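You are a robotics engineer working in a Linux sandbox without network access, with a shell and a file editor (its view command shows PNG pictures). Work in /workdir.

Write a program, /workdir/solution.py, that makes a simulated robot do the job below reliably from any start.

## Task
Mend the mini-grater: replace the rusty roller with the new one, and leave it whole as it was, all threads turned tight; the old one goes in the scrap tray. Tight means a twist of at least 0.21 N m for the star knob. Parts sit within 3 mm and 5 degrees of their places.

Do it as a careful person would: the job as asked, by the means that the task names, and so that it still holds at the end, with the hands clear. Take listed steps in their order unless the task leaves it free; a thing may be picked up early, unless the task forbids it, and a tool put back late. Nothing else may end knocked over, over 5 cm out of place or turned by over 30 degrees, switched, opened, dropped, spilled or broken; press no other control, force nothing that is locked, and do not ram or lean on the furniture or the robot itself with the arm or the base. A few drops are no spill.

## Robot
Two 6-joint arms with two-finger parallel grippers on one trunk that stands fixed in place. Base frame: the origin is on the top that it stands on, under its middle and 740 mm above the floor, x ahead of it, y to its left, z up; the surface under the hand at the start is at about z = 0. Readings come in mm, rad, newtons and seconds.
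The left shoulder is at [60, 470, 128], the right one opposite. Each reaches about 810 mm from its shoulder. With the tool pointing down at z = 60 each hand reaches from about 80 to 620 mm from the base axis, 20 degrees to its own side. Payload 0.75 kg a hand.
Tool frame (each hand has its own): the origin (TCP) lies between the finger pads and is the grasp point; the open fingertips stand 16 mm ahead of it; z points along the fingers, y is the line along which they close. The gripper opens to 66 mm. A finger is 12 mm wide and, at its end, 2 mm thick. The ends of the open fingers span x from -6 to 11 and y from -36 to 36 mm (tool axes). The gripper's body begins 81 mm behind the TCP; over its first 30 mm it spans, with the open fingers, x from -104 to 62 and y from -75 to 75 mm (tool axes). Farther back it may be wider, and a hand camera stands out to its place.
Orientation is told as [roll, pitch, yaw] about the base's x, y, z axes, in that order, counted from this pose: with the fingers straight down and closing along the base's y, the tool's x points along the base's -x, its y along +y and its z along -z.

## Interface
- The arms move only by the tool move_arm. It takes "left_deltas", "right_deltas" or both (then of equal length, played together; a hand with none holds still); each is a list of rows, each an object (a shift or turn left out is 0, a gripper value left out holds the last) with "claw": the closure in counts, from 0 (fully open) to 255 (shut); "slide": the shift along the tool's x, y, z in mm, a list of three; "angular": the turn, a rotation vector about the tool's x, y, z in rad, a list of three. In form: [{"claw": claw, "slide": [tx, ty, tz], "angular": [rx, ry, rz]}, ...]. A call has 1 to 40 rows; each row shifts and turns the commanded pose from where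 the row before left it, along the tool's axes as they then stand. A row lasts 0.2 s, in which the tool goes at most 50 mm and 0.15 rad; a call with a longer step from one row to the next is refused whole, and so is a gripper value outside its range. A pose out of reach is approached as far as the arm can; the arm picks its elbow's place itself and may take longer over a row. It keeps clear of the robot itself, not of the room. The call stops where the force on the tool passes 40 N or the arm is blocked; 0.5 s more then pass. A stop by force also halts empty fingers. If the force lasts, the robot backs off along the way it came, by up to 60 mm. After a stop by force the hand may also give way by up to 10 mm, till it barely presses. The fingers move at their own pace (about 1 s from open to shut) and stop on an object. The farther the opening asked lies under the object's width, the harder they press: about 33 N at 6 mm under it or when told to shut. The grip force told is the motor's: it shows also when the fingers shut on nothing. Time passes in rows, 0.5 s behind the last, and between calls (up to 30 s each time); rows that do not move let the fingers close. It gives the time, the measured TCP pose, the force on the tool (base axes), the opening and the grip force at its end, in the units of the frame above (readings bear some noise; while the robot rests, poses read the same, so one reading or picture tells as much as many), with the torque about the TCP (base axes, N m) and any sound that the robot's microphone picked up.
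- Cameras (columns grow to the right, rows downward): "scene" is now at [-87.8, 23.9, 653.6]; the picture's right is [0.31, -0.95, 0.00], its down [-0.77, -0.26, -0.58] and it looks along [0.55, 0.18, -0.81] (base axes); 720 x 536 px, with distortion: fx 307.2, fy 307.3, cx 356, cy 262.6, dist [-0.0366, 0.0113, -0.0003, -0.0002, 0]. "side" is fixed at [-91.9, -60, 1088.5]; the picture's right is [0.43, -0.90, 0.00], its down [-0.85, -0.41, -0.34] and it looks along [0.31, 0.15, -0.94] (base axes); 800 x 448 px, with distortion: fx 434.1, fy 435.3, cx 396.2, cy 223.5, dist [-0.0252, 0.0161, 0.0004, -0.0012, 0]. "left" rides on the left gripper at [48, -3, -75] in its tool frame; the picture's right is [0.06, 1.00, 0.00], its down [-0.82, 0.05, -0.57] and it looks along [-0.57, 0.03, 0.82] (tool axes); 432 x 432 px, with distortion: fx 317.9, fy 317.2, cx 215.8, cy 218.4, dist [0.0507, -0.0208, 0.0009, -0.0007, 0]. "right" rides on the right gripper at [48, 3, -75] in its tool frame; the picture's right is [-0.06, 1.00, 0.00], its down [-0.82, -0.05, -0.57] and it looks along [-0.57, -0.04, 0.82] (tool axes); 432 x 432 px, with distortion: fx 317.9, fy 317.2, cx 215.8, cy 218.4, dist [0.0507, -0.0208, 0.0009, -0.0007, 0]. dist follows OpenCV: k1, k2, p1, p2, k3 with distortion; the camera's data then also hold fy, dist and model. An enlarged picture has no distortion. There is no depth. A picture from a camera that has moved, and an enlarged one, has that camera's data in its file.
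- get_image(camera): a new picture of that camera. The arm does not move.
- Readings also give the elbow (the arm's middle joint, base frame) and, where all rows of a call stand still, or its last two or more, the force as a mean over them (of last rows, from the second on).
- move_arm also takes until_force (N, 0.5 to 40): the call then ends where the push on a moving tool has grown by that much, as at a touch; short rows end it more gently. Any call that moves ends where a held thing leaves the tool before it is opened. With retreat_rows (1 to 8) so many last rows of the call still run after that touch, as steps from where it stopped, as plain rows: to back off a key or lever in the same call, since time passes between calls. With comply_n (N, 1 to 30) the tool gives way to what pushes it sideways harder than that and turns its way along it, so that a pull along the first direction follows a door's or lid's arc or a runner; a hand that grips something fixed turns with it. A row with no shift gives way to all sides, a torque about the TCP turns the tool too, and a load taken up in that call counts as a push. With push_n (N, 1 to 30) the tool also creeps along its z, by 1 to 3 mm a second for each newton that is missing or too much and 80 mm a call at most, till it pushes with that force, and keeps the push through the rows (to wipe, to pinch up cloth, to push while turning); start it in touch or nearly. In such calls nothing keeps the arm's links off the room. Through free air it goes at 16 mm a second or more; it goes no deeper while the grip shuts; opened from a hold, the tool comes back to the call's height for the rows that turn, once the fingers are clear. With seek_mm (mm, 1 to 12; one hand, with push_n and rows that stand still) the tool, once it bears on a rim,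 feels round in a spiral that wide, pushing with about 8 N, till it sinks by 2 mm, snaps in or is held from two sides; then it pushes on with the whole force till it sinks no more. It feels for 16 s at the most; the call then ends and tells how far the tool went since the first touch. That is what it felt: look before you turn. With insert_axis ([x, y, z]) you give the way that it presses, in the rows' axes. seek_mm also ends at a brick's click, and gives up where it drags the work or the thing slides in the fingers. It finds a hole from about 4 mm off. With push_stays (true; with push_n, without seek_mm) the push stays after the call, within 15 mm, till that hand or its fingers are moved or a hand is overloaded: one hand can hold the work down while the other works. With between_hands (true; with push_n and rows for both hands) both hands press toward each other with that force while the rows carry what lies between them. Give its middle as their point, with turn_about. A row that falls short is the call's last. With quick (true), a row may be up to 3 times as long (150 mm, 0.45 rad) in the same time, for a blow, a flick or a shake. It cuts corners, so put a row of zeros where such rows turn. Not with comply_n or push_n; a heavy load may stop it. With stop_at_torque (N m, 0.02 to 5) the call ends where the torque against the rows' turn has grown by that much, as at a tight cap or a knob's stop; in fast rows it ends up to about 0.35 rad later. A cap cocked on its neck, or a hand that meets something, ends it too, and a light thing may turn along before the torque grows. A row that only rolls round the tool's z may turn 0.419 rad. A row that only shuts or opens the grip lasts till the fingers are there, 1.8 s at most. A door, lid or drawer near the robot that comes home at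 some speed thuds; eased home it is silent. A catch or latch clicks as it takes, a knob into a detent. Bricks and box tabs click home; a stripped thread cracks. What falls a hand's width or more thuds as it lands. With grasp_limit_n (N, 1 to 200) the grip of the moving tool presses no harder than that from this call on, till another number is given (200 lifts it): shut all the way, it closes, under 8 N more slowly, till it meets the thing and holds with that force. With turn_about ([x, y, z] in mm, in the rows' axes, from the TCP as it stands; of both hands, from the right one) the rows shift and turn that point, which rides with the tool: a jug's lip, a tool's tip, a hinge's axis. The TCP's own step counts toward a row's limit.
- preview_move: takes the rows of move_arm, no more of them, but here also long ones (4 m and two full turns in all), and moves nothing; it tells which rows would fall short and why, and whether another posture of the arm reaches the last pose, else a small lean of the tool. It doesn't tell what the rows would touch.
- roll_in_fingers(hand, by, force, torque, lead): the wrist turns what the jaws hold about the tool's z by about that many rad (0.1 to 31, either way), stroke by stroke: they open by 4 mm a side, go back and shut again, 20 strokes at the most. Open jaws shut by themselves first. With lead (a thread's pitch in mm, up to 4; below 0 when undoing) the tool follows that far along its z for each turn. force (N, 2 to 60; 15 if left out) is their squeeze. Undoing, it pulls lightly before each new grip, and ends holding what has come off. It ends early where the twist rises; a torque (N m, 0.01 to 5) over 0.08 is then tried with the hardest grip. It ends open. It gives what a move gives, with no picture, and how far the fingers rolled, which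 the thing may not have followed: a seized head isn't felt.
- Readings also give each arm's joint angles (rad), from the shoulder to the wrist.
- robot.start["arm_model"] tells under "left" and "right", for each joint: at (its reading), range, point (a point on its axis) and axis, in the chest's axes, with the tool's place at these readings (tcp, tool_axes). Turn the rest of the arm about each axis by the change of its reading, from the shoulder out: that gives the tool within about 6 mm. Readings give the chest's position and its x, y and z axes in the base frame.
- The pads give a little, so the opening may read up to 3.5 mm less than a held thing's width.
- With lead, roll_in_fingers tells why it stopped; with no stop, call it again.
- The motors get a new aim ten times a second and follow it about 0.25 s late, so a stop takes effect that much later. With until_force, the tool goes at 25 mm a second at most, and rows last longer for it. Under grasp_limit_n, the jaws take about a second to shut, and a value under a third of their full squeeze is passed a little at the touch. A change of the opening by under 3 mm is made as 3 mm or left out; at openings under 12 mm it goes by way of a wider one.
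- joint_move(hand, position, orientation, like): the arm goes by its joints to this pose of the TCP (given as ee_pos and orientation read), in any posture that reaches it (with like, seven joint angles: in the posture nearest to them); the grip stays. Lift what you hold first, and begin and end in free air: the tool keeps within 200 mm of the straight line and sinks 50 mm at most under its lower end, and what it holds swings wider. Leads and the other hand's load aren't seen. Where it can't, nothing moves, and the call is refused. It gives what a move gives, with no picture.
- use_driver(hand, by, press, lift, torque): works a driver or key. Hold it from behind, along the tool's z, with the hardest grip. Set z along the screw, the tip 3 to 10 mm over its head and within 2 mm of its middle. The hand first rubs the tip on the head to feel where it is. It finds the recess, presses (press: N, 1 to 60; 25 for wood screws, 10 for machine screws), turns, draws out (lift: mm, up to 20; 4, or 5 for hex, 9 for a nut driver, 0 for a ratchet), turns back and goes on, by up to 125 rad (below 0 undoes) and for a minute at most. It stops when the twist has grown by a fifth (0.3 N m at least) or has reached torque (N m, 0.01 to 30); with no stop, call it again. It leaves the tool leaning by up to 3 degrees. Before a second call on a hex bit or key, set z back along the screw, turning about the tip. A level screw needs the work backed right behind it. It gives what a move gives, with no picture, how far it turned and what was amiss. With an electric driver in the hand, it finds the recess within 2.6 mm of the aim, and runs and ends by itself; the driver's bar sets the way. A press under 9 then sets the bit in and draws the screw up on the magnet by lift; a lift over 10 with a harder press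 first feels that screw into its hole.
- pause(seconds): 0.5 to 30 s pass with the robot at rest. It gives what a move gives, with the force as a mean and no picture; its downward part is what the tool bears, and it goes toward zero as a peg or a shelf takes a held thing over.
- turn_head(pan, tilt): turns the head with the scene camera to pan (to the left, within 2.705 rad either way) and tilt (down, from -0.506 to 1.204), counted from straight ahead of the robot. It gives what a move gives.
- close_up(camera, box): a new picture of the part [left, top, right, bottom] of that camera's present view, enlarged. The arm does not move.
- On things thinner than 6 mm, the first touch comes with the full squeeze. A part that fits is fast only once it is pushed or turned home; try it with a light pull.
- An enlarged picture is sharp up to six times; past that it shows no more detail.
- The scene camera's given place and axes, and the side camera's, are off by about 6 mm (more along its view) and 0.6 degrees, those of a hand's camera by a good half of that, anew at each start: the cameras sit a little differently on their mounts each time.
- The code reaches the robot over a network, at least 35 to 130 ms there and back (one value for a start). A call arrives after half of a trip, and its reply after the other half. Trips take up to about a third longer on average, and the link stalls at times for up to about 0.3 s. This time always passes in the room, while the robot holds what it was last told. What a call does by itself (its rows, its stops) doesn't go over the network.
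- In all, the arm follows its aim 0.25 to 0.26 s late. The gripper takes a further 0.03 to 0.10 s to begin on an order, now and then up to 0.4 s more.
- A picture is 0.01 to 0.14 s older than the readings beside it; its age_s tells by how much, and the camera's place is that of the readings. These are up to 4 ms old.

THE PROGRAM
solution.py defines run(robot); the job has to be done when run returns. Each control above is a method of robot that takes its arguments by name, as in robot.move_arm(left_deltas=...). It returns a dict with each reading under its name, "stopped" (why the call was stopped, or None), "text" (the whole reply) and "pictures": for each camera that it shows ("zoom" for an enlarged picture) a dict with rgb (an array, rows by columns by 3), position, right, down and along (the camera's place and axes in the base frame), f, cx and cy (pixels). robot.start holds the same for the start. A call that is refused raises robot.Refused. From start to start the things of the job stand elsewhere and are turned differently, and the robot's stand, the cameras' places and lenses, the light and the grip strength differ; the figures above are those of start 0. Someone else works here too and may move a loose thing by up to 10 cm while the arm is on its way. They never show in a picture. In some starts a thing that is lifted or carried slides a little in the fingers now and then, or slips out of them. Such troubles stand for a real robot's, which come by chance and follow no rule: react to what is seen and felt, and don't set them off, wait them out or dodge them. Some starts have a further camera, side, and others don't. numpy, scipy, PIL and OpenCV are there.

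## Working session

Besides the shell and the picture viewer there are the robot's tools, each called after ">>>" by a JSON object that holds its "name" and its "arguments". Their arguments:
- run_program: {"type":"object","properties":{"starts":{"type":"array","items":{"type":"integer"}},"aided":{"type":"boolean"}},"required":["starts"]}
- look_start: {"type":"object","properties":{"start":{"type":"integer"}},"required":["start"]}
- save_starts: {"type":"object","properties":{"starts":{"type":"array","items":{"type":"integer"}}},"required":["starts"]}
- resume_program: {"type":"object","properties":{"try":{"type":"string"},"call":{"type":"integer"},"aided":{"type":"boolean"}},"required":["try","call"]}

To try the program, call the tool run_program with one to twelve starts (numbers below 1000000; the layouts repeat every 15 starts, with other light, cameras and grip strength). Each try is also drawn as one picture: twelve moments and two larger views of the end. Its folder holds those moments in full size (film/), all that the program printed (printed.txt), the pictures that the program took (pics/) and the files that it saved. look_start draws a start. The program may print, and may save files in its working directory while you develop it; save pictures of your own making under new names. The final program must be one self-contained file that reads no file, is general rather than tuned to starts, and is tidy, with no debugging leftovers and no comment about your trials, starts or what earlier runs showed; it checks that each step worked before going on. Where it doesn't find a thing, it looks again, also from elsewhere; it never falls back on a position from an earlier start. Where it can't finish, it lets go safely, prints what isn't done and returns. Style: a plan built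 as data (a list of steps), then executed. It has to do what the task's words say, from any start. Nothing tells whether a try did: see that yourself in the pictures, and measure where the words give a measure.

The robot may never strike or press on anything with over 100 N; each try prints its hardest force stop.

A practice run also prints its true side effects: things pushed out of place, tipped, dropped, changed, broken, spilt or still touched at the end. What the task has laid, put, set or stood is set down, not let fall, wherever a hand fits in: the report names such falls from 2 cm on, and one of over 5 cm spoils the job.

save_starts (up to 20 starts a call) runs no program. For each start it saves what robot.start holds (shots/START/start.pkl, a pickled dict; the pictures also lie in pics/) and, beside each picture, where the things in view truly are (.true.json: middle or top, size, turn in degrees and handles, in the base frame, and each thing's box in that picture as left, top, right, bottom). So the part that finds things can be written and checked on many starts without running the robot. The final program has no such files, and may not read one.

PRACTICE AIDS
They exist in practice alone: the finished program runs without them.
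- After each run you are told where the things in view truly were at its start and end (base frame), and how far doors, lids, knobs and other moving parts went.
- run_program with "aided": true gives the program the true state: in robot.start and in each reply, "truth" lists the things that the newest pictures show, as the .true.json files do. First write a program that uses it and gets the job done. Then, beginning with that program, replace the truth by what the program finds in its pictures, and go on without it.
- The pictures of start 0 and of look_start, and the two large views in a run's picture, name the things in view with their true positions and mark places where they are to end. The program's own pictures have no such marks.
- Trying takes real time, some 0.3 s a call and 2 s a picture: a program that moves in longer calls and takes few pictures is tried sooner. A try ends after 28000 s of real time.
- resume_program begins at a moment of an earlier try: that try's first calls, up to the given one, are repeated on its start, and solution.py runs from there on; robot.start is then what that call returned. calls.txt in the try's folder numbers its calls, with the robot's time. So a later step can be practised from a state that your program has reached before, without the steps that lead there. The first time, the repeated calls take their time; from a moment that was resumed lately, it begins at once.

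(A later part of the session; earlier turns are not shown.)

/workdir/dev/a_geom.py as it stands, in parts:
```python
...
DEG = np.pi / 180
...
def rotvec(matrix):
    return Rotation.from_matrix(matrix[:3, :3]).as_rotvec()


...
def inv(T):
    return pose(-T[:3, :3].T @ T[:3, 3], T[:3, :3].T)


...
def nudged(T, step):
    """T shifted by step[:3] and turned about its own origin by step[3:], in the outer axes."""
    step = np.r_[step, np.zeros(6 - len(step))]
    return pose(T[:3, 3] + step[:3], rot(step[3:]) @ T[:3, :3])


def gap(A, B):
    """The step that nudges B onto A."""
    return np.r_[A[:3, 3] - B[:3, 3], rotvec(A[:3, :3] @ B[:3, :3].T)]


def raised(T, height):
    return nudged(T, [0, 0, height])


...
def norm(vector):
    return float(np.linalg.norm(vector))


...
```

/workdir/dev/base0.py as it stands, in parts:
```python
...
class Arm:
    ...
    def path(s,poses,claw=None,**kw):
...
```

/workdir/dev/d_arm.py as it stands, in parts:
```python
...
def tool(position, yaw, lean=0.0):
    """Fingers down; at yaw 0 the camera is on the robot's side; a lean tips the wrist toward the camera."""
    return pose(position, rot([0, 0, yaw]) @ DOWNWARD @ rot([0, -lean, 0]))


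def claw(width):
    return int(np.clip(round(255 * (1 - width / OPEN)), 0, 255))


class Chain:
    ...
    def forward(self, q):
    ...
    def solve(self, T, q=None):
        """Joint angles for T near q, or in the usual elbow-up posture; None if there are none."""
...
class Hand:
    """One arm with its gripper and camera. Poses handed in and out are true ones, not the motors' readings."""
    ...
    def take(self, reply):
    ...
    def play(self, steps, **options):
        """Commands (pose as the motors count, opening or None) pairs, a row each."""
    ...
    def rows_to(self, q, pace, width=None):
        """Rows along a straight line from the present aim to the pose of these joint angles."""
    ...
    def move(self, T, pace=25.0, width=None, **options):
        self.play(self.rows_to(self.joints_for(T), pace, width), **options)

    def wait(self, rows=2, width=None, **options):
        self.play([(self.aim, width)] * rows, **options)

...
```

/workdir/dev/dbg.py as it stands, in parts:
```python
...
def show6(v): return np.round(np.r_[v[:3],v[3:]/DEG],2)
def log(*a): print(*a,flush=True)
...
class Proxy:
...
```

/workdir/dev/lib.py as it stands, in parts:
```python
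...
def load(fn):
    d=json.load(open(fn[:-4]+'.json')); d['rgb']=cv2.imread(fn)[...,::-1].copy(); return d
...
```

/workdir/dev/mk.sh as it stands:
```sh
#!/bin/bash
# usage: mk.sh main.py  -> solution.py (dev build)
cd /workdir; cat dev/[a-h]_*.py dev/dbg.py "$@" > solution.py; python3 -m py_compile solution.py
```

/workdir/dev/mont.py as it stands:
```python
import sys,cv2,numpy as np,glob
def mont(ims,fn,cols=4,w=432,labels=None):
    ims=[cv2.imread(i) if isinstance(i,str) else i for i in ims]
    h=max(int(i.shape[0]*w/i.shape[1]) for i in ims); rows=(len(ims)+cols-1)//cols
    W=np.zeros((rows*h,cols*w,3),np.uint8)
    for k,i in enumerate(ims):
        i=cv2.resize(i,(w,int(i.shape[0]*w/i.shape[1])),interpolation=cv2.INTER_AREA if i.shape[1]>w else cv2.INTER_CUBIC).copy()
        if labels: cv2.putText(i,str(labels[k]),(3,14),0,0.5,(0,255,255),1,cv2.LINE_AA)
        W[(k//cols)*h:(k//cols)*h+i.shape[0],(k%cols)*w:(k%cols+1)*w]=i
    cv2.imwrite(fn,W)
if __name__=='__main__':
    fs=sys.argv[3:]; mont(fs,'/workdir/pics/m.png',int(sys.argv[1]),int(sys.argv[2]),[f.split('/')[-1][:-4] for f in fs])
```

```bash
cd /workdir; cat dev/d_arm.py; cat dev/x4.py; cat dev/lib.py
```

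```text
# ---------------------------------------------------------------- an arm

class Trouble(Exception):
    """A step did not work out."""


DOWNWARD = np.diag([-1.0, 1.0, -1.0])
JOINTS = [0, 1, 3, 4, 5, 6]
OPEN = 66.0


def tool(position, yaw, lean=0.0):
    """Fingers down; at yaw 0 the camera is on the robot's side; a lean tips the wrist toward the camera."""
    return pose(position, rot([0, 0, yaw]) @ DOWNWARD @ rot([0, -lean, 0]))


def claw(width):
    return int(np.clip(round(255 * (1 - width / OPEN)), 0, 255))


class Chain:
    """Kinematics of one arm."""

    def __init__(self, start, name):
        model = start["arm_model"][name]
        chest = pose(start["chest position"], Rotation.from_matrix(np.array(start["chest axes"]).T).as_matrix())
        self.at, self.range = np.array(model["at"])[JOINTS], np.array(model["range"])[JOINTS]
        self.points = apply(chest, np.array(model["point"])[JOINTS])
        self.axes = unit(np.array(model["axis"])[JOINTS] @ chest[:3, :3].T)
        self.tcp = chest @ pose(model["tcp"], Rotation.from_matrix(np.array(model["tool_axes"]).T).as_matrix())
        self.shoulder = self.points[1]

    def forward(self, q):
        T, axes, points = np.eye(4), [], []
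        for axis, point, angle in zip(self.axes, self.points, q - self.at):
            axes.append(T[:3, :3] @ axis)
            points.append(apply(T, point))
            turn = rot(axis * angle)
            T = T @ pose(point - turn @ point, turn)
        T = T @ self.tcp
        return T, np.vstack([np.cross(axes, T[:3, 3] - np.array(points)).T, np.array(axes).T])

    def solve(self, T, q=None):
        """Joint angles for T near q, or in the usual elbow-up posture; None if there are none."""
        if q is None:
            out = T[:3, 3] - self.shoulder
            q = np.array([self.axes[0, 2] * np.arctan2(out[1], out[0]), 0.1, 1.3, 0.0, 1.7, 0.0])
            here, jacobian = self.forward(q)
            q[5] = wrap(heading(T, 1) - heading(here, 1)) * np.sign(jacobian[5, 5])
        q = np.array(q, float)
        for _ in range(40):
            here, jacobian = self.forward(q)
            step = np.linalg.lstsq(jacobian, gap(T, here), rcond=None)[0]
            q += step * min(1.0, 0.3 / max(np.abs(step).max(), 1e-12))
            if np.abs(step).max() < 1e-6:
                return q
        return None

    def reaches(self, T, margin=0.1):
        q = self.solve(T)
        return q is not None and q[2] > 0.42 + margin and np.all(np.abs(q - self.range.mean(1)) < np.ptp(self.range, axis=1) / 2 - margin)


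class Hand:
    """One arm with its gripper and camera. Poses handed in and out are true ones, not the motors' readings."""

    DITHER = np.array([6, 21, 12, 6, 6, 6]) * 1e-3
    FRICTION = np.array([4, 14, 6, 2, 2, 2]) * 1e-3
    CLOSE = np.array([0.6, 1.5, 0.8, 1.5, 1.5, 2]) * 1e-3

    def __init__(self, robot, name):
        self.robot, self.name, self.side = robot, name, 1 if name == "left" else -1
        self.chain = Chain(robot.start, name)
        self.take(robot.start)
        self.aim = self.read.copy()
        self.mount = np.eye(4)
        self.errors = np.zeros(9)
        self.covariance = np.diag(np.r_[np.full(6, 2.2 * DEG), 6, 6, 3] ** 2)
        self.sightings = []
        self.local = np.zeros(6), self.q
        self.picture_size = list(robot.start["pictures"][name]["rgb"].shape[1::-1])

    def take(self, reply):
        def get(key):
            return np.array(reply[f"{self.name}_{key}"], float)
        self.read = pose(get("ee_pos"), Rotation.from_euler("xyz", get("orientation")).as_matrix() @ DOWNWARD)
        angles = get("joint angles")[JOINTS]
        solved = self.chain.solve(self.read, angles)
        self.q = angles if solved is None else solved
        self.width, self.squeeze = float(get("width")), float(get("gripper_force"))
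        self.force, self.moment = get("wrist_force"), get("moment")
        self.stopped, self.text = reply["stopped"], reply["text"]

    # -- where the hand truly is

    def modelled(self, q, errors):
        return nudged(self.chain.forward(q + errors[:6])[0], errors[6:])

    def nearby(self, q):
        residual, there = self.local
        return residual * np.exp(-np.sum(((q - there) / [0.4, 0.4, 0.6, 0.6, 0.6, 3.0]) ** 2))

    @property
    def pose(self):
        return nudged(self.modelled(self.q, self.errors), self.nearby(self.q))

    @property
    def doubt(self):
        """Covariance of the hand's pose."""
        jacobian = np.hstack([self.chain.forward(self.q)[1], np.eye(6, 3)])
        return jacobian @ self.covariance @ jacobian.T + np.linalg.inv(spread(1.2, 1.2, 1.5, 0.4, 0.4, 0.4))

    def joints_for(self, T):
        q = self.chain.solve(T)
        for _ in range(2):
            if q is not None:
                q = self.chain.solve(nudged(T, -self.nearby(q - self.errors[:6]) - np.r_[self.errors[6:], 0, 0, 0]), q)
        if q is None:
            raise Trouble(f"the {self.name} arm does not reach {np.round(T[:3, 3])}")
        return q - self.errors[:6]

    def learn(self, seen, covariance):
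        """Takes in a sighting of the hand's true pose: refits the joints' offsets and the arm's foot."""
        play = np.linalg.inv(spread(0.8, 0.8, 1.0, 0.25, 0.25, 0.25))
        self.sightings = [s for s in self.sightings if np.abs(s[0] - self.q).max() > 0.05]
        self.sightings.append((self.q, seen, np.linalg.inv(covariance + play)))
        for _ in range(4):
            information = np.diag(1 / np.r_[np.full(6, 2.2 * DEG), 6, 6, 3] ** 2)
            pull = -information @ self.errors
            for q, T, weight in self.sightings:
                jacobian = np.hstack([self.chain.forward(q + self.errors[:6])[1], np.eye(6, 3)])
                miss = gap(T, self.modelled(q, self.errors))
                trust = 1.0 if len(self.sightings) < 3 else 1 / (1 + miss @ weight @ miss / 25)
                information += trust * jacobian.T @ weight @ jacobian
                pull += trust * jacobian.T @ weight @ miss
            self.covariance = np.linalg.inv(information)
            self.errors = self.errors + self.covariance @ pull
        self.local = play @ np.linalg.solve(play + covariance, gap(seen, self.modelled(self.q, self.errors))), self.q

    # -- moving

    def play(self, steps, **options):
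        """Commands (pose as the motors count, opening or None) pairs, a row each."""
        for first in range(0, len(steps), 40):
            rows, aim = [], self.aim
            for T, width in steps[first:first + 40]:
                step = inv(aim) @ T
                rows.append({"slide": step[:3, 3].tolist(), "angular": rotvec(step).tolist()})
                if width is not None:
                    rows[-1]["claw"] = claw(width)
                aim = T
            self.take(self.robot.move_arm(**{f"{self.name}_deltas": rows}, **options))
            self.aim = aim
            if self.stopped:
                log("   stop:", self.stopped)
                self.aim = self.read.copy()
                break

    def rows_to(self, q, pace, width=None):
        """Rows along a straight line from the present aim to the pose of these joint angles."""
        goal = self.chain.forward(q)[0]
        begin = self.chain.solve(self.aim, self.q)
        begin = self.q if begin is None else begin
        count = int(max(1, np.ceil(norm(gap(goal, self.aim)[:3]) / pace), np.ceil(np.abs(q - begin).sum() / 0.14 * min(1, 30 / pace))))
        shares = np.arange(1, count + 1) / count
        return [(pose(self.aim[:3, 3] + s * gap(goal, self.aim)[:3], self.chain.forward(begin + s * (q - begin))[0][:3, :3]), width)
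                for s in shares]

    def move(self, T, pace=25.0, width=None, **options):
        self.play(self.rows_to(self.joints_for(T), pace, width), **options)

    def wait(self, rows=2, width=None, **options):
        self.play([(self.aim, width)] * rows, **options)

    def settle(self, T, within=0.8, tries=5):
        """Goes to T in free air; a dying wobble of the aim takes the joints out of their friction."""
        q = self.joints_for(T)
        wobble = [(self.chain.forward(q + k * self.DITHER)[0], None) for k in np.repeat([1, -1, 0.8, -0.8, 0.6, -0.6, 0.3, -0.3, 0], 2)]
        for _ in range(tries):
            self.play(self.rows_to(q, 15.0) + wobble)
            self.aim = self.read.copy()
            miss = gap(T, self.pose)
            if norm(miss[:3] * [1, 1, 0.5]) < within:
                break
        return miss

    def step_toward(self, T, hold_height=False):
        """One small correction: each joint's aim is put just beyond its friction, on the side where it has to go."""
        miss = gap(T, self.pose)
        jacobian = self.chain.forward(self.q)[1]
        wanted = np.linalg.solve(jacobian, miss)
        if hold_height:
            rows, columns = [0, 1, 3, 4, 5], [0, 2, 3, 4, 5]
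            wanted = np.zeros(6)
            wanted[columns] = np.linalg.solve(jacobian[np.ix_(rows, columns)], miss[rows])
        aimed = self.chain.solve(self.aim, self.q)
        lead = np.zeros(6) if aimed is None else aimed - self.q
        way = np.sign(wanted)
        pushed = way * np.maximum(np.abs(wanted) + 0.75 * self.FRICTION, way * lead + 0.6 * np.abs(wanted))
        lead = np.where(np.abs(wanted) > self.CLOSE, pushed, 0.8 * lead + wanted)
        self.play([(self.chain.forward(self.q + lead)[0], None)] * 2)

    def glide(self, T, within=0.5, height=1.2, tries=10):
        """Closes the last few millimetres to T; tells what is left."""
        for _ in range(tries):
            miss = gap(T, self.pose)
            if norm(miss[:2]) < within and abs(miss[2]) < height and norm(miss[3:5]) < 0.6 * DEG and abs(miss[5]) < 0.3 * DEG:
                break
            self.step_toward(T, abs(miss[2]) < height)
        return gap(T, self.pose)

    # -- looking

    def view(self, box=None):
        picture = self.robot.close_up(camera=self.name, box=box or [0, 0, *self.picture_size])["pictures"]["zoom"]
        view = View(picture)
        view.in_hand = inv(self.mount) @ inv(self.read) @ view.told
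        view.T = self.pose @ view.in_hand
        view.screens = [(finger_screen(self.width), self.pose)]
        keep("view", self, picture)
        return view

    def find_mount(self):
        """Finds how the camera sits on the gripper, from the fingers in its pictures."""
        fits, prior = [], spread(4, 4, 4, 0.35, 0.35, 0.35)
        for width in (30, 48, OPEN):
            self.wait(4, width)
            view = self.view()
            view.T, view.screens = inv(self.read) @ view.told, []
            fit = search(finger_shape(self.width), np.eye(4), [view], prior)
            if fit.score > 0.8:
                fits.append(fit)
        if len(fits) < 2:
            return False
        steps = np.array([gap(fit.T, np.eye(4)) for fit in fits])
        weights = [fit.information - prior * (1 - 1 / len(fits)) for fit in fits]
        self.mount = nudged(np.eye(4), np.linalg.solve(sum(weights), sum(w @ s for w, s in zip(weights, steps))))
        log(self.name, "mount", show6(gap(self.mount, np.eye(4))), [round(f.score, 2) for f in fits])
        return True

    def carried(self, T):
        """How a step of the hand shifts, in the hand's belief, a thing that stands at T."""
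        lever = np.eye(6)
        lever[:3, 3:] = np.cross(T[:3, 3] - self.pose[:3, 3], np.eye(3))
        return lever

    def take_bearings(self, shape, T, view=None):
        """Corrects the hand's pose by its view of a shape that is known to stand at T."""
        view = view or self.view()
        lever = self.carried(T)
        prior = np.linalg.inv(lever @ self.doubt @ lever.T)
        fit = search(shape, T, [view], prior)
        seen = T @ inv(fit.T) @ self.pose
        log("   bearings", self.name, self.pose[:3, 3], round(fit.score, 2), fit.count, show6(gap(seen, self.pose)))
        if fit.score < 0.55 or fit.count < 60:
            return False
        back = np.linalg.inv(lever)
        self.learn(seen, back @ np.linalg.inv(fit.information - 0.9 * prior) @ back.T)
        view.T = self.pose @ view.in_hand
        return True

def scene(robot,p,half=60):
    v=View(robot.get_image(camera='scene')['pictures']['scene']); u=v.project(p)[0]
    keep('scene',None,robot.close_up(camera='scene',box=[int(u[0]-half),int(u[1]-half*.75),int(u[0]+half),int(u[1]+half*.75)])['pictures']['zoom'])
def st(h,t): log(t,h.pose[:3,3],'w',h.width,h.squeeze,'F',h.force,'M',h.moment)
def lower(h,most=25):
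    for i in range(int(most/2)):
        z=h.pose[2,3]; h.play([(raised(h.aim,-3),None)])
        if h.force[2]>14: break
    st(h,'down %d'%i)
def run(robot):
    robot=Proxy(robot); s=restore(robot)
    if s is None:
        c=truth(robot.start,'steel hopper')[0]['centre']
        s=dict(G=flat([c[0],c[1],0]),H={n:Hand(robot,n) for n in ('left','right')},i=0)
    G,H=s['G'],s['H']
    S=frame_shape().join(clamp_shape(),flat([0,0,81])).join(hopper_shape(),flat([0,0,91]))
    for k in (1,-1): S.join(knob_shape(),flat([0,k*88,93]))
    def aside(h): h.move(tool([300,h.side*330,280],-h.side*30*DEG))
    def begin():
        for h in H.values(): aside(h)
    def knob(n):
        h=H[n]; s=h.side
        h.move(G@tool([60,s*230,190],-s*60*DEG)); h.find_mount()
        for p,yaw in (([-20,s*100,240],20),([0,s*130,200],120),([0,s*100,190],90)):
            h.move(G@tool(p,-s*yaw*DEG)); h.wait(); h.take_bearings(S,G)
        for z in (150,137):
            T=G@tool([0,s*88,z],-s*90*DEG); log(show6(h.settle(T))); h.take_bearings(S,G)
        T=G@tool([0,s*88,120],-s*90*DEG)
        h.move(raised(T,17)@flat([0,0,0],28*DEG),width=44)
        log(show6(h.settle(T@flat([0,0,0],28*DEG),0.9))); h.view()
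        for i in range(44):
            h.wait(1,0); a=h.aim.copy()
            h.play([(a@flat([0,0,0],-k*20*DEG),None) for k in range(1,4)])
            if i==43: break
            a=raised(a,1.1/6)
            h.play([(h.aim,44)]+[(a@flat([0,0,0],-k*20*DEG),None) for k in (2,1,0)])
        st(h,'free'); h.view(); h.play([(raised(h.aim,k*5),None) for k in range(1,10)]); st(h,'up'); h.view()
        scene(robot,apply(G,[0,s*88,110]))
        h.move(G@tool([0,s*150,160],-s*90*DEG)); h.move(G@tool([80,s*150,60],-s*90*DEG)); h.move(G@tool([80,s*150,45],-s*90*DEG)); lower(h)
        h.wait(2,50); h.view(); h.move(raised(h.pose,40)); h.view(); h.move(raised(h.pose,100)); aside(h)
    def hopper():
        h=H['left']; T=G@tool([0,0,160],-90*DEG)
        h.move(G@tool([0,140,200],-90*DEG),width=66); h.view(); h.move(G@tool([0,120,150],-90*DEG)); h.view(); h.view([130,0,330,200]);h.move(G@tool([0,120,200],-90*DEG))
        h.move(raised(T,35)); h.wait(); h.take_bearings(S,G); log(show6(h.settle(T))); h.view(); h.wait(2,0); st(h,'grip'); h.view(); scene(robot,apply(G,[0,0,110]))
        h.play([(raised(h.aim,k*5),None) for k in range(1,12)]); st(h,'up'); h.view(); scene(robot,apply(G,[0,0,110]))
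        h.move(G@tool([0,200,200],-90*DEG)); h.move(G@tool([130,300,200],-90*DEG)); h.move(G@tool([130,300,92],-90*DEG)); lower(h); h.view()
        h.wait(2,66); h.view(); h.move(raised(h.pose,50)); h.view(); aside(h); scene(robot,apply(G,[0,0,90]))
    def tour():
        for n in H:
            h=H[n]; s=h.side
            for p,yaw in (([0,s*20,190],90),([-30,s*20,170],20),([0,s*100,150],90),([-30,s*80,150],30),([40,s*70,170],150),([0,s*10,140],90)):
                h.move(G@tool(p,-s*yaw*DEG)); h.wait(); h.view()
            h.move(G@tool([0,s*100,200],-s*90*DEG)); aside(h)
    def clamp():
        h=H['left']; T=G@tool([0,0,97],-90*DEG)
        S2=frame_shape().join(clamp_shape(),flat([0,0,81]))
        h.move(G@tool([0,100,170],-90*DEG)); h.move(raised(T,35)); h.wait(); h.take_bearings(S2,G); log(show6(h.settle(raised(T,22)))); h.view()
        log(show6(h.settle(T))); h.view(); h.wait(2,0); st(h,'grip'); h.view(); scene(robot,apply(G,[0,0,90]))
        h.play([(raised(h.aim,k*5),None) for k in range(1,13)]); st(h,'up'); h.view(); scene(robot,apply(G,[0,0,100]))
        h.move(G@tool([0,200,170],-90*DEG)); h.move(G@tool([0,270,220],-90*DEG))
    def park():
        h=H['left']; h.move(G@tool([-80,330,190],-90*DEG)) if 0 else None
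        h.move(G@tool([210,270,220],-90*DEG)); h.move(G@tool([210,270,38],-90*DEG)); lower(h); h.view()
        h.wait(2,66); h.move(raised(h.pose,50)); h.view(); h.move(raised(h.pose,100)); scene(robot,apply(G,[0,0,90])); aside(h)
    def roller():
        h=H['left']; T=G@tool([0,0,83],-90*DEG)
        h.move(G@tool([0,100,170],-90*DEG),width=56); h.move(raised(T,35)); log(show6(h.settle(T))); h.view(); h.wait(2,0); st(h,'grip'); h.view()
        h.play([(raised(h.aim,k*5),None) for k in range(1,13)]); st(h,'up'); h.view(); scene(robot,apply(G,[0,0,100]))
        h.move(G@tool([0,200,170],-90*DEG)); h.move(G@tool([-20,270,100],-90*DEG)); h.view(); h.move(G@tool([-20,270,55],-90*DEG)); lower(h); h.view()
        h.wait(2,56); h.move(raised(h.pose,50)); h.view(); h.move(raised(h.pose,60)); scene(robot,apply(G,[0,0,70])); scene(robot,apply(G,[0,50,70]),30); aside(h)
    for label,f in [('begin',begin),('kr',lambda:knob('right')),('kl',lambda:knob('left')),('hopper',hopper),('tour',tour),('clamp',clamp),('park',park),('tour',tour),('roller',roller),('tour',tour)][s['i']:]:
        f(); s['i']+=1; checkpoint(s,label)
# dev helper: loads the parts of the program into one namespace
import glob,json,pickle,sys,os
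for _f in sorted(glob.glob('/workdir/dev/[a-h]_*.py')): exec(compile(open(_f).read(),_f,'exec'))
sys.path.insert(0,'/workdir/dev')
from mont import mont
np.set_printoptions(precision=2,suppress=True,linewidth=170)
def load(fn):
    d=json.load(open(fn[:-4]+'.json')); d['rgb']=cv2.imread(fn)[...,::-1].copy(); return d
def draw(view,items,scale=1,im=None):
    if im is None: im=cv2.resize(view.rgb[...,::-1],None,fx=scale,fy=scale,interpolation=cv2.INTER_CUBIC).copy()
    for k,(shape,T) in enumerate(items):
        p,t,_=view.visible(shape,T)
        if not len(p): continue
        for u in view.project(apply(T,p))[0]:
            cv2.circle(im,tuple(np.round(((u+.5)*scale-.5)*16).astype(int).tolist()),14,[(255,0,255),(0,255,255),(255,255,0),(0,0,255)][k%4],-1,cv2.LINE_AA,4)
    return im
def show6(v): return np.round(np.r_[v[:3],v[3:]/DEG],2)
def edge_report(items,width=2.0,minn=15,thr=0.12):
    """items: (view, shape, T). Solves a shift per tagged edge."""
    acc={}
    for view,shape,T in items:
        p,t,tags=view.visible(shape,T)
        if len(p)<3: continue
        px,n,rate=view.across(apply(T,p),t@T[:3,:3].T); rate=rate@T[:3,:3]
        off,st=view.crossings(px,n,int(2.5*width+1)); w=st**2*np.exp(-.5*(off/width)**2)
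        k=w.argmax(1); i=np.arange(len(p)); miss=off[i,k]; tr=w[i,k]/(w[i,k]+.08)
        for j,tag in enumerate(tags):
            if tag[0]=='line': J=np.r_[rate[j],0]
            elif tag[0]=='ring': J=np.r_[rate[j],rate[j]@unit(p[j]-tag[1])]
            elif tag[0]=='barrel':
                ax=unit(np.subtract(tag[2],tag[1])); o=p[j]-tag[1]; J=np.r_[rate[j],rate[j]@unit(o-ax*(o@ax))]
            else: J=np.r_[rate[j],rate[j]@unit(p[j]*[1,1,0])]
            acc.setdefault(tag,[]).append(np.r_[J,miss[j],tr[j]])
    for tag,a in acc.items():
        a=np.array(a)
        if len(a)<minn: continue
        J,m,w=a[:,:4],a[:,4],a[:,5].copy()
        for _ in range(4):
            H=J.T*w@J+np.eye(4)*4; d=np.linalg.solve(H,J.T*w@m); w=a[:,5]/(1+((m-J@d)/0.7)**2)
        if abs(d).max()>thr or w.mean()<0.3: print(tag[0],*[np.round(x,1) if not np.isscalar(x) else x for x in tag[1:]],'n',len(a),'w %.2f'%w.mean(),'d',d)
def log(*a): print(*a)
def keep(*a): pass
def loadv(fn):
    d=pickle.load(open(fn,'rb')); v=View(d['pic']); v.d=d
    if 'h' in d:
        v.in_hand=inv(d['mount'])@inv(d['read'])@v.told; v.T=d['pose']@v.in_hand; v.screens=[(finger_screen(d['w']),d['pose'])]
    return v
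```

```bash
cd /workdir; cat dev/x3.py; cat dev/x5.py; cat dev/x6.py; ls runs; ls ckpt; python3 -c "
import json
d=json.load(open('shots/0/pics/000_scene.true.json')) if __import__('os').path.exists('shots/0/pics/000_scene.true.json') else None
print(json.dumps(d)[:3000])
"; ls shots/0 shots/0/pics
```

```text
def run(robot):
    robot=Proxy(robot); rng=np.random.default_rng(0)
    H={n:Hand(robot,n) for n in ('left','right')}
    for h in H.values(): h.move(tool([300,h.side*330,280],-h.side*30*DEG))
    rows=[]
    for h in H.values():
        b=h.aim.copy()
        for k in (1,-1,1,-1):
            h.play([(raised(b,k*3*i),None) for i in range(1,8)],until_force=0.5)
            if h.stopped: break
        log(h.text.split('\n')[0][:200],show6(gap(h.aim,b)))
        for P in ([320,300,120],[300,150,200],[300,70,230],[265,10,215]):
            T=tool([P[0],h.side*P[1],P[2]+15],-h.side*90*DEG); h.move(raised(T,max(0,230-P[2]))); h.move(T); q0=h.chain.solve(T); way=np.ones(6)
            for i in range(6):
                way=-way if i%2 else rng.choice([-1,1],6)
                h.play([(h.chain.forward(q0-way*np.array([.02,.03,.02,.02,.02,.02]))[0],None)]*2)
                for s in (-.5,0,.5,1): qa=q0+s*way*np.array([.02,.04,.02,.02,.02,.02]); h.play([(h.chain.forward(qa)[0],None)]) if s in (0,1) else None
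                rows.append(np.r_[h.side,norm((h.read[:3,3]-h.chain.shoulder)[:2]),way,(qa-h.q)*1e3])
        h.move(tool([300,h.side*330,280],-h.side*30*DEG))
    np.save('leads.npy',np.array(rows))
def scene(robot,p,half=60):
    u=SC[0].project(p)[0]
    keep('scene',None,robot.close_up(camera='scene',box=[int(u[0]-half),int(u[1]-half*.75),int(u[0]+half),int(u[1]+half*.75)])['pictures']['zoom'])
SC=[]
def run(robot):
    robot=Proxy(robot); s=restore(robot); G,H=s['G'],s['H']
    SC.append(View(robot.get_image(camera='scene')['pictures']['scene']))
    def aside(h): h.move(tool([300,h.side*330,280],-h.side*30*DEG))
    def look(h,p,yaw,d,lean=0,box=None):
        T=tool(p,yaw*DEG,lean*DEG); ray=T[:3,:3]@np.array([-0.57,0,0.82]); cam=np.array(p)-ray*d
        T[:3,3]=cam-T[:3,:3]@[48,0,-75]
        if T[2,3]<75 or not h.chain.reaches(T,0.02): log('skip',p,yaw,T[:3,3]); return
        h.move(raised(h.pose,max(0,170-h.pose[2,3]))); h.move(raised(T,max(0,170-T[2,3]))); h.move(T); h.wait(); h.view(box); log(_n[0],p,yaw,T[:3,3])
    h=H['left']; r=H['right']; h.move(tool([150,400,280],-30*DEG))
    scene(robot,apply(G,[40,0,60]),70); scene(robot,apply(G,[90,0,70]),45); scene(robot,apply(G,[80,145,20]),60);scene(robot,apply(G,[170,290,30]),60)
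    scene(robot,apply(G,[-20,270,30]),60); scene(robot,[220,-215,30],60)
    for yaw,lean in ((-90,0),(-45,0),(-135,0),(-90,20),(0,0),(0,20)): look(h,apply(G,[60,0,70]),yaw,230,lean)
    for yaw,lean in ((-90,0),(-30,20),(-90,-20)): look(h,[346,165,25],yaw,200,lean,[150,150,290,290])
    for yaw,lean in ((-90,0),(0,0),(-30,10)): look(h,[395,321,50],yaw,260,lean)
    for yaw,lean in ((-90,-20),(-30,-15)): look(h,[475,293,20],yaw,260,lean)
    for yaw,lean in ((-90,0),(0,0),(0,-30),(-45,0)): look(h,[245,290,30],yaw,190,lean)
    h.move(raised(h.pose,50)); aside(h)
    for yaw,lean in ((90,0),(45,0),(135,0),(90,20)): look(r,apply(G,[60,0,70]),yaw,230,lean)
    for yaw,lean in ((107,0),(107,-30),(60,0),(17,0),(150,0),(107,15)): look(r,[204,-208,33],yaw,170,lean)
    r.move(raised(r.pose,50)); aside(r); checkpoint(s,'x')
def run(robot):
    robot=Proxy(robot); s=restore(robot); G,H=s['G'],s['H']; h=H['left']
    CL=clamp_shape(); FR=Shape().join(frame_shape()).join(roller_shape(),flat([0,0,74]))
    T=G@tool([-0.17,0,96.2],-90*DEG)
    h.move(G@tool([0,100,170],-90*DEG)); h.move(raised(T,45))
    grip=inv(T)@G@flat([0,0,81])
    for off in [(0,0,0),(0,0,0),(1,0,0),(-1,0,0),(0,1,0),(0,-1,0),(0,0,.6),(0,0,-.6),(2,0,0),(-2,0,0),(0,2,0),(0,-2,0),(0,0,1.2),(0,0,-1.2)]:
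        A=nudged(T,[off[0],off[1],0,0,0,off[2]*DEG])
        h.move(raised(A,45)); m=h.settle(raised(A,31),0.6,6)
        v=h.view(); s0=v.screens; pr=spread(1.5,1.5,1.5,.6,.6,.6)
        v.screens=s0+[(CL,h.pose@grip)]; f=refine(FR,G,[v],pr,5); v.screens=s0; c=refine(CL,h.pose@grip,[v],pr,5)
        log(off,'hover',show6(gap(h.pose,T)),'seen',show6(gap(inv(f.T)@c.T,flat([0,0,81]))),'inhand',show6(gap(c.T,h.pose@grip)))
        out=[]
        for i in range(16):
            h.play([(raised(h.aim,-2 if h.pose[2,3]>117 else -5),None)]); g=show6(gap(h.pose,T)); out.append('%.1f,%.1f,%.1f,%.1f|%d'%(g[0],g[1],g[5],g[2],h.force[2]))
            if h.force[2]>17 or g[2]<14: break
        log('   ',' '.join(out))
        h.play([(raised(h.aim,k*5),None) for k in range(1,11)])
002_start6
003_start6
004_start3
004_start6
005_start3
006_start0
006_start15
007_start0
007_start1
007_start2
007_start3
008_start0
009_start0
010_start1
011_start1
012_start1
013_start1
014_start1
015_start1
016_start0
017_start0
018_start0
019_start0
020_start1
021_start0
022_start21
022_start3
022_start4
10.3_302.6_328.8_276.9_301.4_-329.5_278.4.pkl
1184.7_296.7_335.2_281.4_290.8_-335.8_278.2.pkl
288.5_300.3_330.4_280.7_298.9_-334.1_277.4.pkl
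559.7_300.9_330.2_276.5_296.2_-337.5_279.8.pkl
688.6_299.1_332.1_278.3_298.5_-334.7_278.3.pkl
743.0_265.9_291.4_220.2_296.6_-337.4_280.5.pkl
764.0_302.6_334.5_279.5_296.5_-337.5_280.9.pkl
833.0_298.4_334.8_280.0_297.8_-335.0_276.7.pkl
885.1_296.8_335.1_282.7_295.2_-337.5_278.0.pkl
954.0_299.0_336.3_282.1_295.0_-332.2_275.9.pkl
{"time_s": 0.0, "things": [{"name": "new roller", "centre": [204.0, -208.0, 33.0], "size": [106.0, 41.0, 41.0], "yaw": -163.0, "tilt": 9, "foot_top_z": [8.0, 58.0], "box": [492, 327, 523, 380]}, {"name": "red bearing clamp", "centre": [265.0, 20.0, 86.0], "size": [204.0, 56.0, 10.0], "yaw": -90.0, "tilt": 0, "foot_top_z": [81.0, 91.0], "box": [359, 273, 455, 312]}, {"name": "steel hopper", "centre": [265.0, 20.0, 128.0], "size": [204.0, 52.0, 75.0], "yaw": -90.0, "tilt": 0, "foot_top_z": [90.0, 165.0], "box": [359, 251, 456, 309]}, {"name": "star knob", "centre": [265.0, 108.0, 104.0], "size": [33.0, 33.0, 21.0], "yaw": -90.0, "tilt": 0, "foot_top_z": [93.0, 114.0], "box": [360, 263, 376, 279]}, {"name": "star knob", "centre": [265.0, -68.0, 104.0], "size": [33.0, 33.0, 21.0], "yaw": -90.0, "tilt": 0, "foot_top_z": [93.0, 114.0], "box": [443, 284, 460, 301]}, {"name": "rusty roller", "centre": [266.0, 20.0, 74.0], "size": [106.0, 41.0, 41.0], "yaw": -90.0, "tilt": 6, "foot_top_z": [51.0, 97.0]}, {"name": "scrap tray", "top": [245.0, 290.0, 16.0], "size": [144.0, 84.0], "yaw": -90.0}, {"name": "green grater frame", "centre": [307.0, 20.0, 60.0], "size": [230.0, 185.0, 96.0], "yaw": -90.0, "tilt": 0, "foot_top_z": [12.0, 108.0], "box": [350, 242, 460, 335]}, {"name": "roller rest", "centre": [265.0, -230.0, 29.0], "size": [120.0, 56.0, 34.0], "yaw": -90.0, "tilt": 0, "foot_top_z": [12.0, 46.0], "box": [486, 313, 546, 352]}, {"name": "beige work board",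 "centre": [335.0, 20.0, 6.0], "size": [860.0, 340.0, 12.0], "yaw": -90.0, "tilt": 0, "foot_top_z": [0.0, 12.0], "box": [220, 198, 608, 406]}, {"name": "scrap tray", "centre": [245.0, 290.0, 25.0], "size": [150.0, 90.0, 25.0], "yaw": -90.0, "tilt": 0, "foot_top_z": [12.0, 37.0], "box": [257, 255, 327, 302]}]}
shots/0:
pics
start.pkl

shots/0/pics:
000_left.json
000_left.png
000_left.true.json
000_right.json
000_right.png
000_right.true.json
000_scene.json
000_scene.png
000_scene.true.json
000_side.json
000_side.png
000_side.true.json
```

View /workdir/start0/pics/000_scene.png

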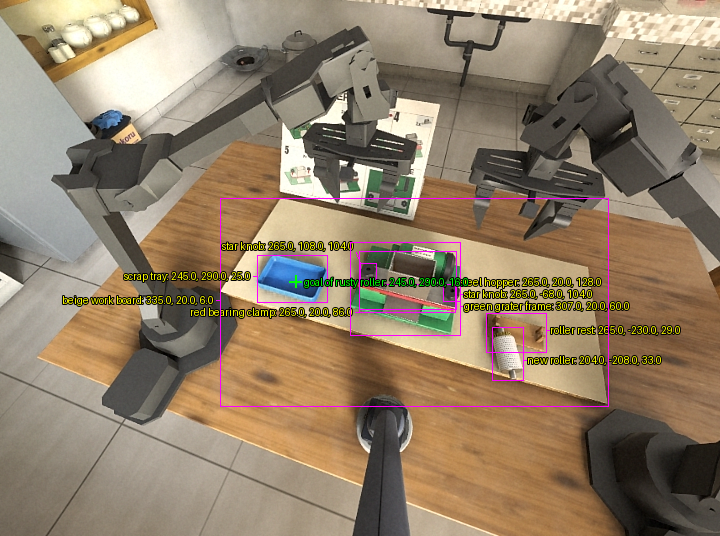

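```bash
cd /workdir; python3 - <<'E'
import re
s=open('dev/d_arm.py').read()
old=s[s.index("    def play(self, steps, **options):"):s.index("    def rows_to(")]
new='''    def play(self, steps, **options):
        """Commands (pose as the motors count, opening or None) pairs, a row each unless that is too long."""
        rows, aim = [], self.aim
        for T, width in steps:
            begin, way = aim, gap(T, aim)
            count = int(max(1, np.ceil(norm(way[:3]) / 45), np.ceil(norm(way[3:]) / (0.14 if norm(way[3:] @ T[:3, :2]) > 1e-6 else 0.41))))
            for k in range(1, count + 1):
                step, aim = inv(aim), nudged(begin, way * k / count)
                step = step @ aim
                rows.append(({"slide": step[:3, 3].tolist(), "angular": rotvec(step).tolist()}, aim))
                if width is not None:
                    rows[-1][0]["claw"] = claw(width)
        for first in range(0, len(rows), 40):
            batch = rows[first:first + 40]
            self.take(self.robot.move_arm(**{f"{self.name}_deltas": [row for row, _ in batch]}, **options))
            self.aim = self.read.copy() if self.stopped else batch[-1][1]
            if self.stopped:
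                log("   stop:", self.stopped)
                break

'''
open('dev/d_arm.py','w').write(s.replace(old,new))
E
cat > dev/x3.py <<'E'
def run(robot):
    robot=Proxy(robot); rng=np.random.default_rng(0)
    H={n:Hand(robot,n) for n in ('left','right')}
    for h in H.values(): h.move(tool([300,h.side*330,280],-h.side*30*DEG))
    for h in H.values():
        F=lambda q:(h.chain.forward(q)[0],None)
        for P in ([265,10,215],[300,300,125]):
            T=tool([P[0],h.side*P[1],P[2]],-h.side*90*DEG); h.move(raised(T,max(20,230-P[2]))); h.move(raised(T,8)); q0=h.chain.solve(T)
            log(h.name,P,'lead',(h.chain.solve(h.aim,h.q)-h.q)*1e3)
            for name,prof in (('step',[1,1,0,0]),('ramp',[1,1,.6,.3,.1,0,0]),('dither',[1,1,-.6,-.6,.45,.45,-.3,-.3,.15,0])):
                aim=h.chain.solve(h.aim,h.q); back=np.array([14,0,32,28,20,20])*1e-3
                aim[1]=h.q[1]-0.012
                out=[]
                for i in range(7):
                    h.play([F(aim-k*back) for k in prof])
                    out.append((aim-h.q)*1e3)
                    aim=aim+rng.normal(size=6)*0.002*[1,0,1,1,1,1]
                out=np.array(out); log('  ',name,'mean',out.mean(0).round(1),'sd',out[1:].std(0).round(2))
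        h.move(raised(h.pose,120)); h.move(tool([300,h.side*330,280],-h.side*30*DEG))
E
dev/mk.sh dev/x3.py
```

```text
(no output)
```

>>> {"name": "run_program", "arguments": {"starts": [3], "aided": true}}

```text
start 3: the program ran to its end; ended at 211 s after 98 calls; force stops 0; side effects: none; picture: runs/023_start3/film.png
truly, at the start (base frame, mm): new roller middle [220.0, -265.0, 33.0], turned 86.0 degrees; red bearing clamp middle [265.0, -30.0, 86.0], turned -90.0 degrees; steel hopper middle [265.0, -30.0, 128.0], turned -90.0 degrees; star knob middle [265.0, 58.0, 104.0], turned -90.0 degrees; star knob middle [265.0, -118.0, 104.0], turned -90.0 degrees; rusty roller middle [266.0, -30.0, 74.0], turned -90.0 degrees; scrap tray top [245.0, 240.0, 16.0], turned -90.0 degrees; green grater frame middle [307.0, -30.0, 60.0], turned -90.0 degrees; beige work board middle [335.0, -30.0, 6.0], turned -90.0 degrees; scrap tray middle [245.0, 240.0, 25.0], turned -90.0 degrees; roller rest middle [265.0, -280.0, 29.0], turned -90.0 degrees; grater leaflet middle [635.0, 210.0, 133.0], turned -90.0 degrees
truly, at the end (base frame, mm): new roller middle [220.0, -265.0, 33.0], turned 86.0 degrees; red bearing clamp middle [265.0, -30.0, 86.0], turned -90.0 degrees; steel hopper middle [265.0, -30.0, 128.0], turned -90.0 degrees; star knob middle [265.0, 58.0, 104.0], turned -90.0 degrees; star knob middle [265.0, -118.0, 104.0], turned -90.0 degrees; rusty roller middle [266.0, -30.0, 74.0], turned -90.0 degrees; scrap tray top [245.0, 240.0, 16.0], turned -90.0 degrees; roller rest middle [265.0, -280.0, 29.0], turned -90.0 degrees; scrap tray middle [245.0, 240.0, 25.0], turned -90.0 degrees; green grater frame middle [307.0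, -30.0, 60.0], turned -90.0 degrees; grater leaflet middle [635.0, 210.0, 133.0], turned -90.0 degrees; beige work board middle [335.0, -30.0, 6.0], turned -90.0 degrees
left [265, 10, 215] lead [ 1.45 -5.97  5.89  1.67 -3.58 -2.92]
   step mean [  1.9 -11.7  10.1   3.5  -3.7   3.1] sd [2.07 0.8  6.5  1.19 3.76 3.09]
   ramp mean [  0.7 -10.8  17.5   5.2  -6.6   2.6] sd [0.75 0.9  7.47 0.69 4.37 0.88]
   dither mean [-1.7 -9.8 13.7  0.1 -9.  -1.7] sd [1.07 0.73 9.99 0.96 6.62 1.72]
left [300, 300, 125] lead [ 4.39 20.87  2.73 -9.63 -8.71  9.64]
   step mean [ 9.  -8.5  4.7 -9.   2.5 13.5] sd [2.21 0.91 4.39 2.21 3.5  2.63]
   ramp mean [ 7.4 -8.7  5.8 -9.5  0.7 11.3] sd [2.24 1.03 3.4  1.51 1.64 3.12]
   dither mean [  2.7  -4.   -2.9 -10.6  -3.3   5. ] sd [1.66 1.14 2.48 2.06 1.65 1.97]
right [265, 10, 215] lead [ -3.66 -16.3   17.64   3.09 -13.14  -4.66]
   step mean [ -0.7 -12.   14.6   7.6  -3.6   1.6] sd [1.88 0.61 8.31 1.46 6.06 2.69]
   ramp mean [ -0.8 -11.4  26.5   7.  -12.4   1.8] sd [1.08 0.65 6.67 1.72 5.36 2.59]
   dither mean [ -4.7 -17.4  33.3   3.  -20.9  -2.1] sd [0.64 3.32 7.09 0.98 2.68 1.36]
right [300, 300, 125] lead [ -3.21  13.46  11.74  -4.8  -10.91  -1.51]
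   step mean [-4.4 -6.5 14.7 -4.5 -6.2 -2.1] sd [1.83 3.45 2.54 1.12 2.35 3.64]
   ramp mean [-2.6 -6.4 13.6 -3.8 -4.   0.4] sd [1.69 2.12 1.96 0.56 0.6  1.91]
   dither mean [-5.4 -6.2  3.7 -7.2 -6.7 -4. ] sd [2.1  1.16 1.86 1.64 2.03 2.05]
```

```bash
cd /workdir; cat > dev/x3.py <<'E'
def run(robot):
    robot=Proxy(robot); rng=np.random.default_rng(0)
    H={n:Hand(robot,n) for n in ('left','right')}
    for h in H.values(): h.move(tool([300,h.side*330,280],-h.side*30*DEG))
    for h in [H['right']]:
        F=lambda q:(h.chain.forward(q)[0],None)
        for P in ([265,10,215],[300,300,125]):
            T=tool([P[0],h.side*P[1],P[2]],-h.side*90*DEG); h.move(raised(T,max(20,230-P[2]))); h.move(raised(T,8)); q0=h.chain.solve(T)
            log(h.name,P,'lead',(h.chain.solve(h.aim,h.q)-h.q)*1e3,h.q)
            for name,prof in (('step',[1,1,0,0]),('ramp',[1,1,.6,.3,.1,0,0])):
                aim=h.chain.solve(h.aim,h.q); back=np.array([14,0,32,28,20,20])*1e-3
                aim[1]=h.q[1]-0.012
                for i in range(8):
                    h.play([F(aim-k*back) for k in prof])
                    log(name,((aim-h.q)*1e3).round(1),show6(gap(h.aim,h.read)))
            log(h.text[:600])
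        h.move(raised(h.pose,120)); h.move(tool([300,h.side*330,280],-h.side*30*DEG))
E
dev/mk.sh dev/x3.py
```

```text
(no output)
```

>>> {"name": "run_program", "arguments": {"starts": [3], "aided": true}}

```text
start 3: the program ran to its end; ended at 82 s after 40 calls; force stops 0; side effects: none; picture: runs/024_start3/film.png
truly, at the start (base frame, mm): new roller middle [220.0, -265.0, 33.0], turned 86.0 degrees; red bearing clamp middle [265.0, -30.0, 86.0], turned -90.0 degrees; steel hopper middle [265.0, -30.0, 128.0], turned -90.0 degrees; star knob middle [265.0, 58.0, 104.0], turned -90.0 degrees; star knob middle [265.0, -118.0, 104.0], turned -90.0 degrees; rusty roller middle [266.0, -30.0, 74.0], turned -90.0 degrees; scrap tray top [245.0, 240.0, 16.0], turned -90.0 degrees; green grater frame middle [307.0, -30.0, 60.0], turned -90.0 degrees; beige work board middle [335.0, -30.0, 6.0], turned -90.0 degrees; scrap tray middle [245.0, 240.0, 25.0], turned -90.0 degrees; roller rest middle [265.0, -280.0, 29.0], turned -90.0 degrees; grater leaflet middle [635.0, 210.0, 133.0], turned -90.0 degrees
truly, at the end (base frame, mm): new roller middle [220.0, -265.0, 33.0], turned 86.0 degrees; red bearing clamp middle [265.0, -30.0, 86.0], turned -90.0 degrees; steel hopper middle [265.0, -30.0, 128.0], turned -90.0 degrees; star knob middle [265.0, 58.0, 104.0], turned -90.0 degrees; star knob middle [265.0, -118.0, 104.0], turned -90.0 degrees; rusty roller middle [266.0, -30.0, 74.0], turned -90.0 degrees; scrap tray top [245.0, 240.0, 16.0], turned -90.0 degrees; roller rest middle [265.0, -280.0, 29.0], turned -90.0 degrees; scrap tray middle [245.0, 240.0, 25.0], turned -90.0 degrees; green grater frame middle [307.0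, -30.0, 60.0], turned -90.0 degrees; grater leaflet middle [635.0, 210.0, 133.0], turned -90.0 degrees; beige work board middle [335.0, -30.0, 6.0], turned -90.0 degrees
s: [301.4, 331.0, 278.5]
left_orientation: [-0.01, 0.004, -0.522]
left_wrist_force: [3.0, -1.3, 0.7]
left_moment: [0.05, 0.02, 0.05]
left_width: 66.0
left_gripper_force: 0.1
left_joint angles: [0.515, -0.251, 0.0, 1.674, 0.01, 1.724, -0.005]
left_elbow: [44.9, 478.1, 432.9]
right_ee_pos: [265.7, -6.4, 223.7]
right_orientation: [-0.005, 0.002, 1.574]
right_wrist_force: [2.5, 5.7, 5.8]
right_moment: [0.26, -0.23, 0.01]
right_width: 66.0
right_gripper_force: 0.0
right_joint angles: [1.155, 0.599, 0.0, 0.698, -0.005, 1.845, -0.421]
right_elbow: [147.8, -269.9, 341.9]
right j
right [300, 300, 125] lead [ -7.09  16.19  12.11  -5.94 -15.61  -7.04] [ 0.62 -0.17  2.06  0.01  1.24 -0.95]
step [ 1.3 -6.  10.3 -8.4 -3.7  8.9] [-1.21 -2.35 -1.21 -0.38 -0.23 -0.29]
step [-0.8 -5.6  7.8 -6.7 -2.8  8.4] [-0.61 -2.25 -0.61 -0.27 -0.23 -0.41]
step [ 2.2 -5.3 12.4 -7.2 -4.9  9.5] [-1.81 -2.15 -2.01 -0.38 -0.12 -0.29]
step [-3.4 -4.3 12.5 -4.8 -9.9  1.1] [-0.31 -2.55 -2.31 -0.15 -0.23 -0.18]
step [-7.9 -4.4  9.1 -3.4 -4.7 -3.8] [ 0.29 -3.45 -1.31 -0.15 -0.11 -0.17]
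step [ -2.3  -4.4  11.3 -10.2  -0.2   4.8] [-1.21 -4.05 -2.01 -0.67 -0.   -0.23]
step [-3.9 -4.8 12.6 -7.  -5.5  1.2] [-0.71 -3.55 -2.21 -0.38 -0.11 -0.18]
step [-2.9 -4.3 11.3 -6.1 -5.4  0. ] [-0.71 -2.95 -2.01 -0.33 -0.11 -0.06]
ramp [-5.9 -8.8 12.5 -2.2 -1.2 -2.4] [-1.6  -3.81 -1.04 -0.18  0.04 -0.17]
ramp [-5.3 -8.9  9.5 -2.1 -3.2 -1.7] [-0.7  -2.91 -0.14 -0.01 -0.19 -0.17]
ramp [-1.4 -7.5  9.4 -3.6 -1.1  2.6] [-1.5  -2.41 -0.54 -0.18 -0.08 -0.17]
ramp [ -1.9  -5.4   4.5 -10.7  -0.9   2.4] [ 0.5  -2.81  0.26 -0.41 -0.42 -0.06]
ramp [-3.7 -2.7  6.9 -4.  -0.7  0.4] [-0.5  -2.61 -1.24 -0.3   0.04 -0.17]
ramp [-5.1 -2.1  6.  -0.9  0.2 -4. ] [-0.5  -2.41 -1.14 -0.18  0.15 -0.05]
ramp [-1.6 -2.3  7.3 -4.1 -1.4  2.5] [-0.8  -2.11 -1.44 -0.3   0.04 -0.17]
ramp [-2.3 -2.4  8.4 -4.  -2.4 -1.2] [-0.8  -2.31 -1.74 -0.3   0.04  0.01]
time_s: 77.5
left_ee_pos: [300.8, 330.9, 279.6]
left_orientation: [-0.01, 0.0, -0.522]
left_wrist_force: [2.0, -1.2, 1.1]
left_moment: [0.03, 0.02, 0.02]
left_width: 66.0
left_gripper_force: 0.1
left_joint angles: [0.515, -0.257, 0.0, 1.674, 0.01, 1.724, -0.005]
left_elbow: [44.0, 478.8, 433.1]
right_ee_pos: [300.5, -297.9, 145.3]
right_orientation: [-0.03, -0.026, 1.571]
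right_wrist_force: [8.0, 4.2, 0.7]
right_moment: [0.15, -0.37, 0.0]
right_width: 66.0
right_gripper_force: 0.0
right_joint angles: [0.618, -0.192, 0.0, 2.063, 0.005, 1.232, -0.955]
right_elbow: [60.9, -468.9, 433.9]
right joi
```

```bash
cd /workdir; head -19 runs/024_start3/printed.txt; grep -n "motors\|soft" -r /workdir/*.md 2>/dev/null | head
```

```text
right [265, 10, 215] lead [  1.34 -21.03  16.6    0.26  -8.58  -4.41] [ 1.15  0.6   0.72 -0.    1.83 -0.42]
step [  1.5 -11.   19.3   3.   -5.7   3.5] [-2.16 -1.54 -0.05 -0.07  0.21 -0.07]
step [  0.1 -11.7  26.5   4.   -9.5   4.3] [-1.76 -1.94 -1.75 -0.19  0.32 -0.18]
step [ -1.1 -12.6  14.5   5.1  -3.9   3.3] [-1.26 -1.84  2.15  0.21  0.21 -0.18]
step [ 1.8 -9.8 31.   2.  -9.2  7.5] [-2.36 -2.14 -4.05 -0.59  0.38 -0.3 ]
step [  1.  -11.4  38.1   5.6 -17.4   2.7] [-2.36 -1.44 -5.25 -0.36  0.5  -0.01]
step [  0.8 -13.1  25.5   3.   -9.7   1.7] [-1.86 -1.84 -0.75 -0.07  0.21 -0.01]
step [  0.6 -15.1  33.4   4.5 -11.7   3. ] [-2.36 -2.44 -2.05 -0.24  0.38 -0.07]
step [  0.5 -13.4  20.2   4.9  -3.3   4. ] [-2.36 -2.34  0.95 -0.07  0.32 -0.13]
ramp [ -0.6 -13.4  15.8   4.   -5.5   3.6] [-1.31 -1.72  2.22  0.25  0.13 -0.18]
ramp [  0.3 -12.6  12.9   8.1  -7.2   5.5] [-2.11 -0.52  2.62  0.54  0.24 -0.19]
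ramp [ -0.5 -12.9  25.3   2.4 -11.8   3.3] [-1.01 -1.72 -0.78  0.02  0.13 -0.18]
ramp [ -3.2 -11.7  24.4   7.  -12.4   3.8] [-0.41 -1.62 -1.18  0.14  0.36 -0.3 ]
ramp [ -2.7 -11.   33.    6.1 -19.8  -2.8] [-0.31 -1.12 -3.98  0.03  0.36  0.1 ]
ramp [ -1.9 -11.8  30.8   8.5 -14.8  -0.4] [-1.41 -1.52 -2.98 -0.03  0.53  0.04]
ramp [  0.9 -10.3  25.5  -0.6  -8.3   1.9] [-1.31 -2.12 -2.18 -0.38  0.13 -0.07]
ramp [ -3.7 -13.   43.4   5.6 -19.7   1. ] [-0.31 -2.72 -5.98 -0.43  0.53 -0.19]
time_s: 43.8
left_ee_pos: [301.4, 331.0, 278.5]
```

```bash
cd /workdir; cat > dev/x3.py <<'E'
def run(robot):
    robot=Proxy(robot); rng=np.random.default_rng(0)
    H={n:Hand(robot,n) for n in ('left','right')}
    for h in H.values(): h.move(tool([300,h.side*330,280],-h.side*30*DEG))
    h=H['right']; rows=[]
    F=lambda q:(h.chain.forward(q)[0],None)
    def rec(kind):
        J=h.chain.forward(h.q)[1]
        rows.append(np.r_[kind,(h.chain.solve(h.aim,h.q)-h.q)*1e3,J.T@np.r_[h.force/1000,h.moment],h.q*1e3,h.force,h.moment])
    T=tool([300,-150,215],90*DEG); h.move(T)
    aim=h.q.copy()+[0,-.01,0,0,0,0]
    for i in range(15): h.play([F(aim)]*3); rec(0)
    for i in range(15): h.play([F(aim+1e-5*(i%2))]); rec(1)
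    for i in range(30): h.play([F(aim+rng.normal(size=6)*.002*[.7,3,2,1,1,1])]); rec(2)
    back=np.array([14,0,32,28,20,20])*1e-3
    for i in range(25):
        h.play([F(aim-k*back) for k in (1,1,0,0)]); rec(3)
        h.wait(5); rec(4)
    np.save('leads.npy',np.array(rows))
E
dev/mk.sh dev/x3.py
```

```text
(no output)
```

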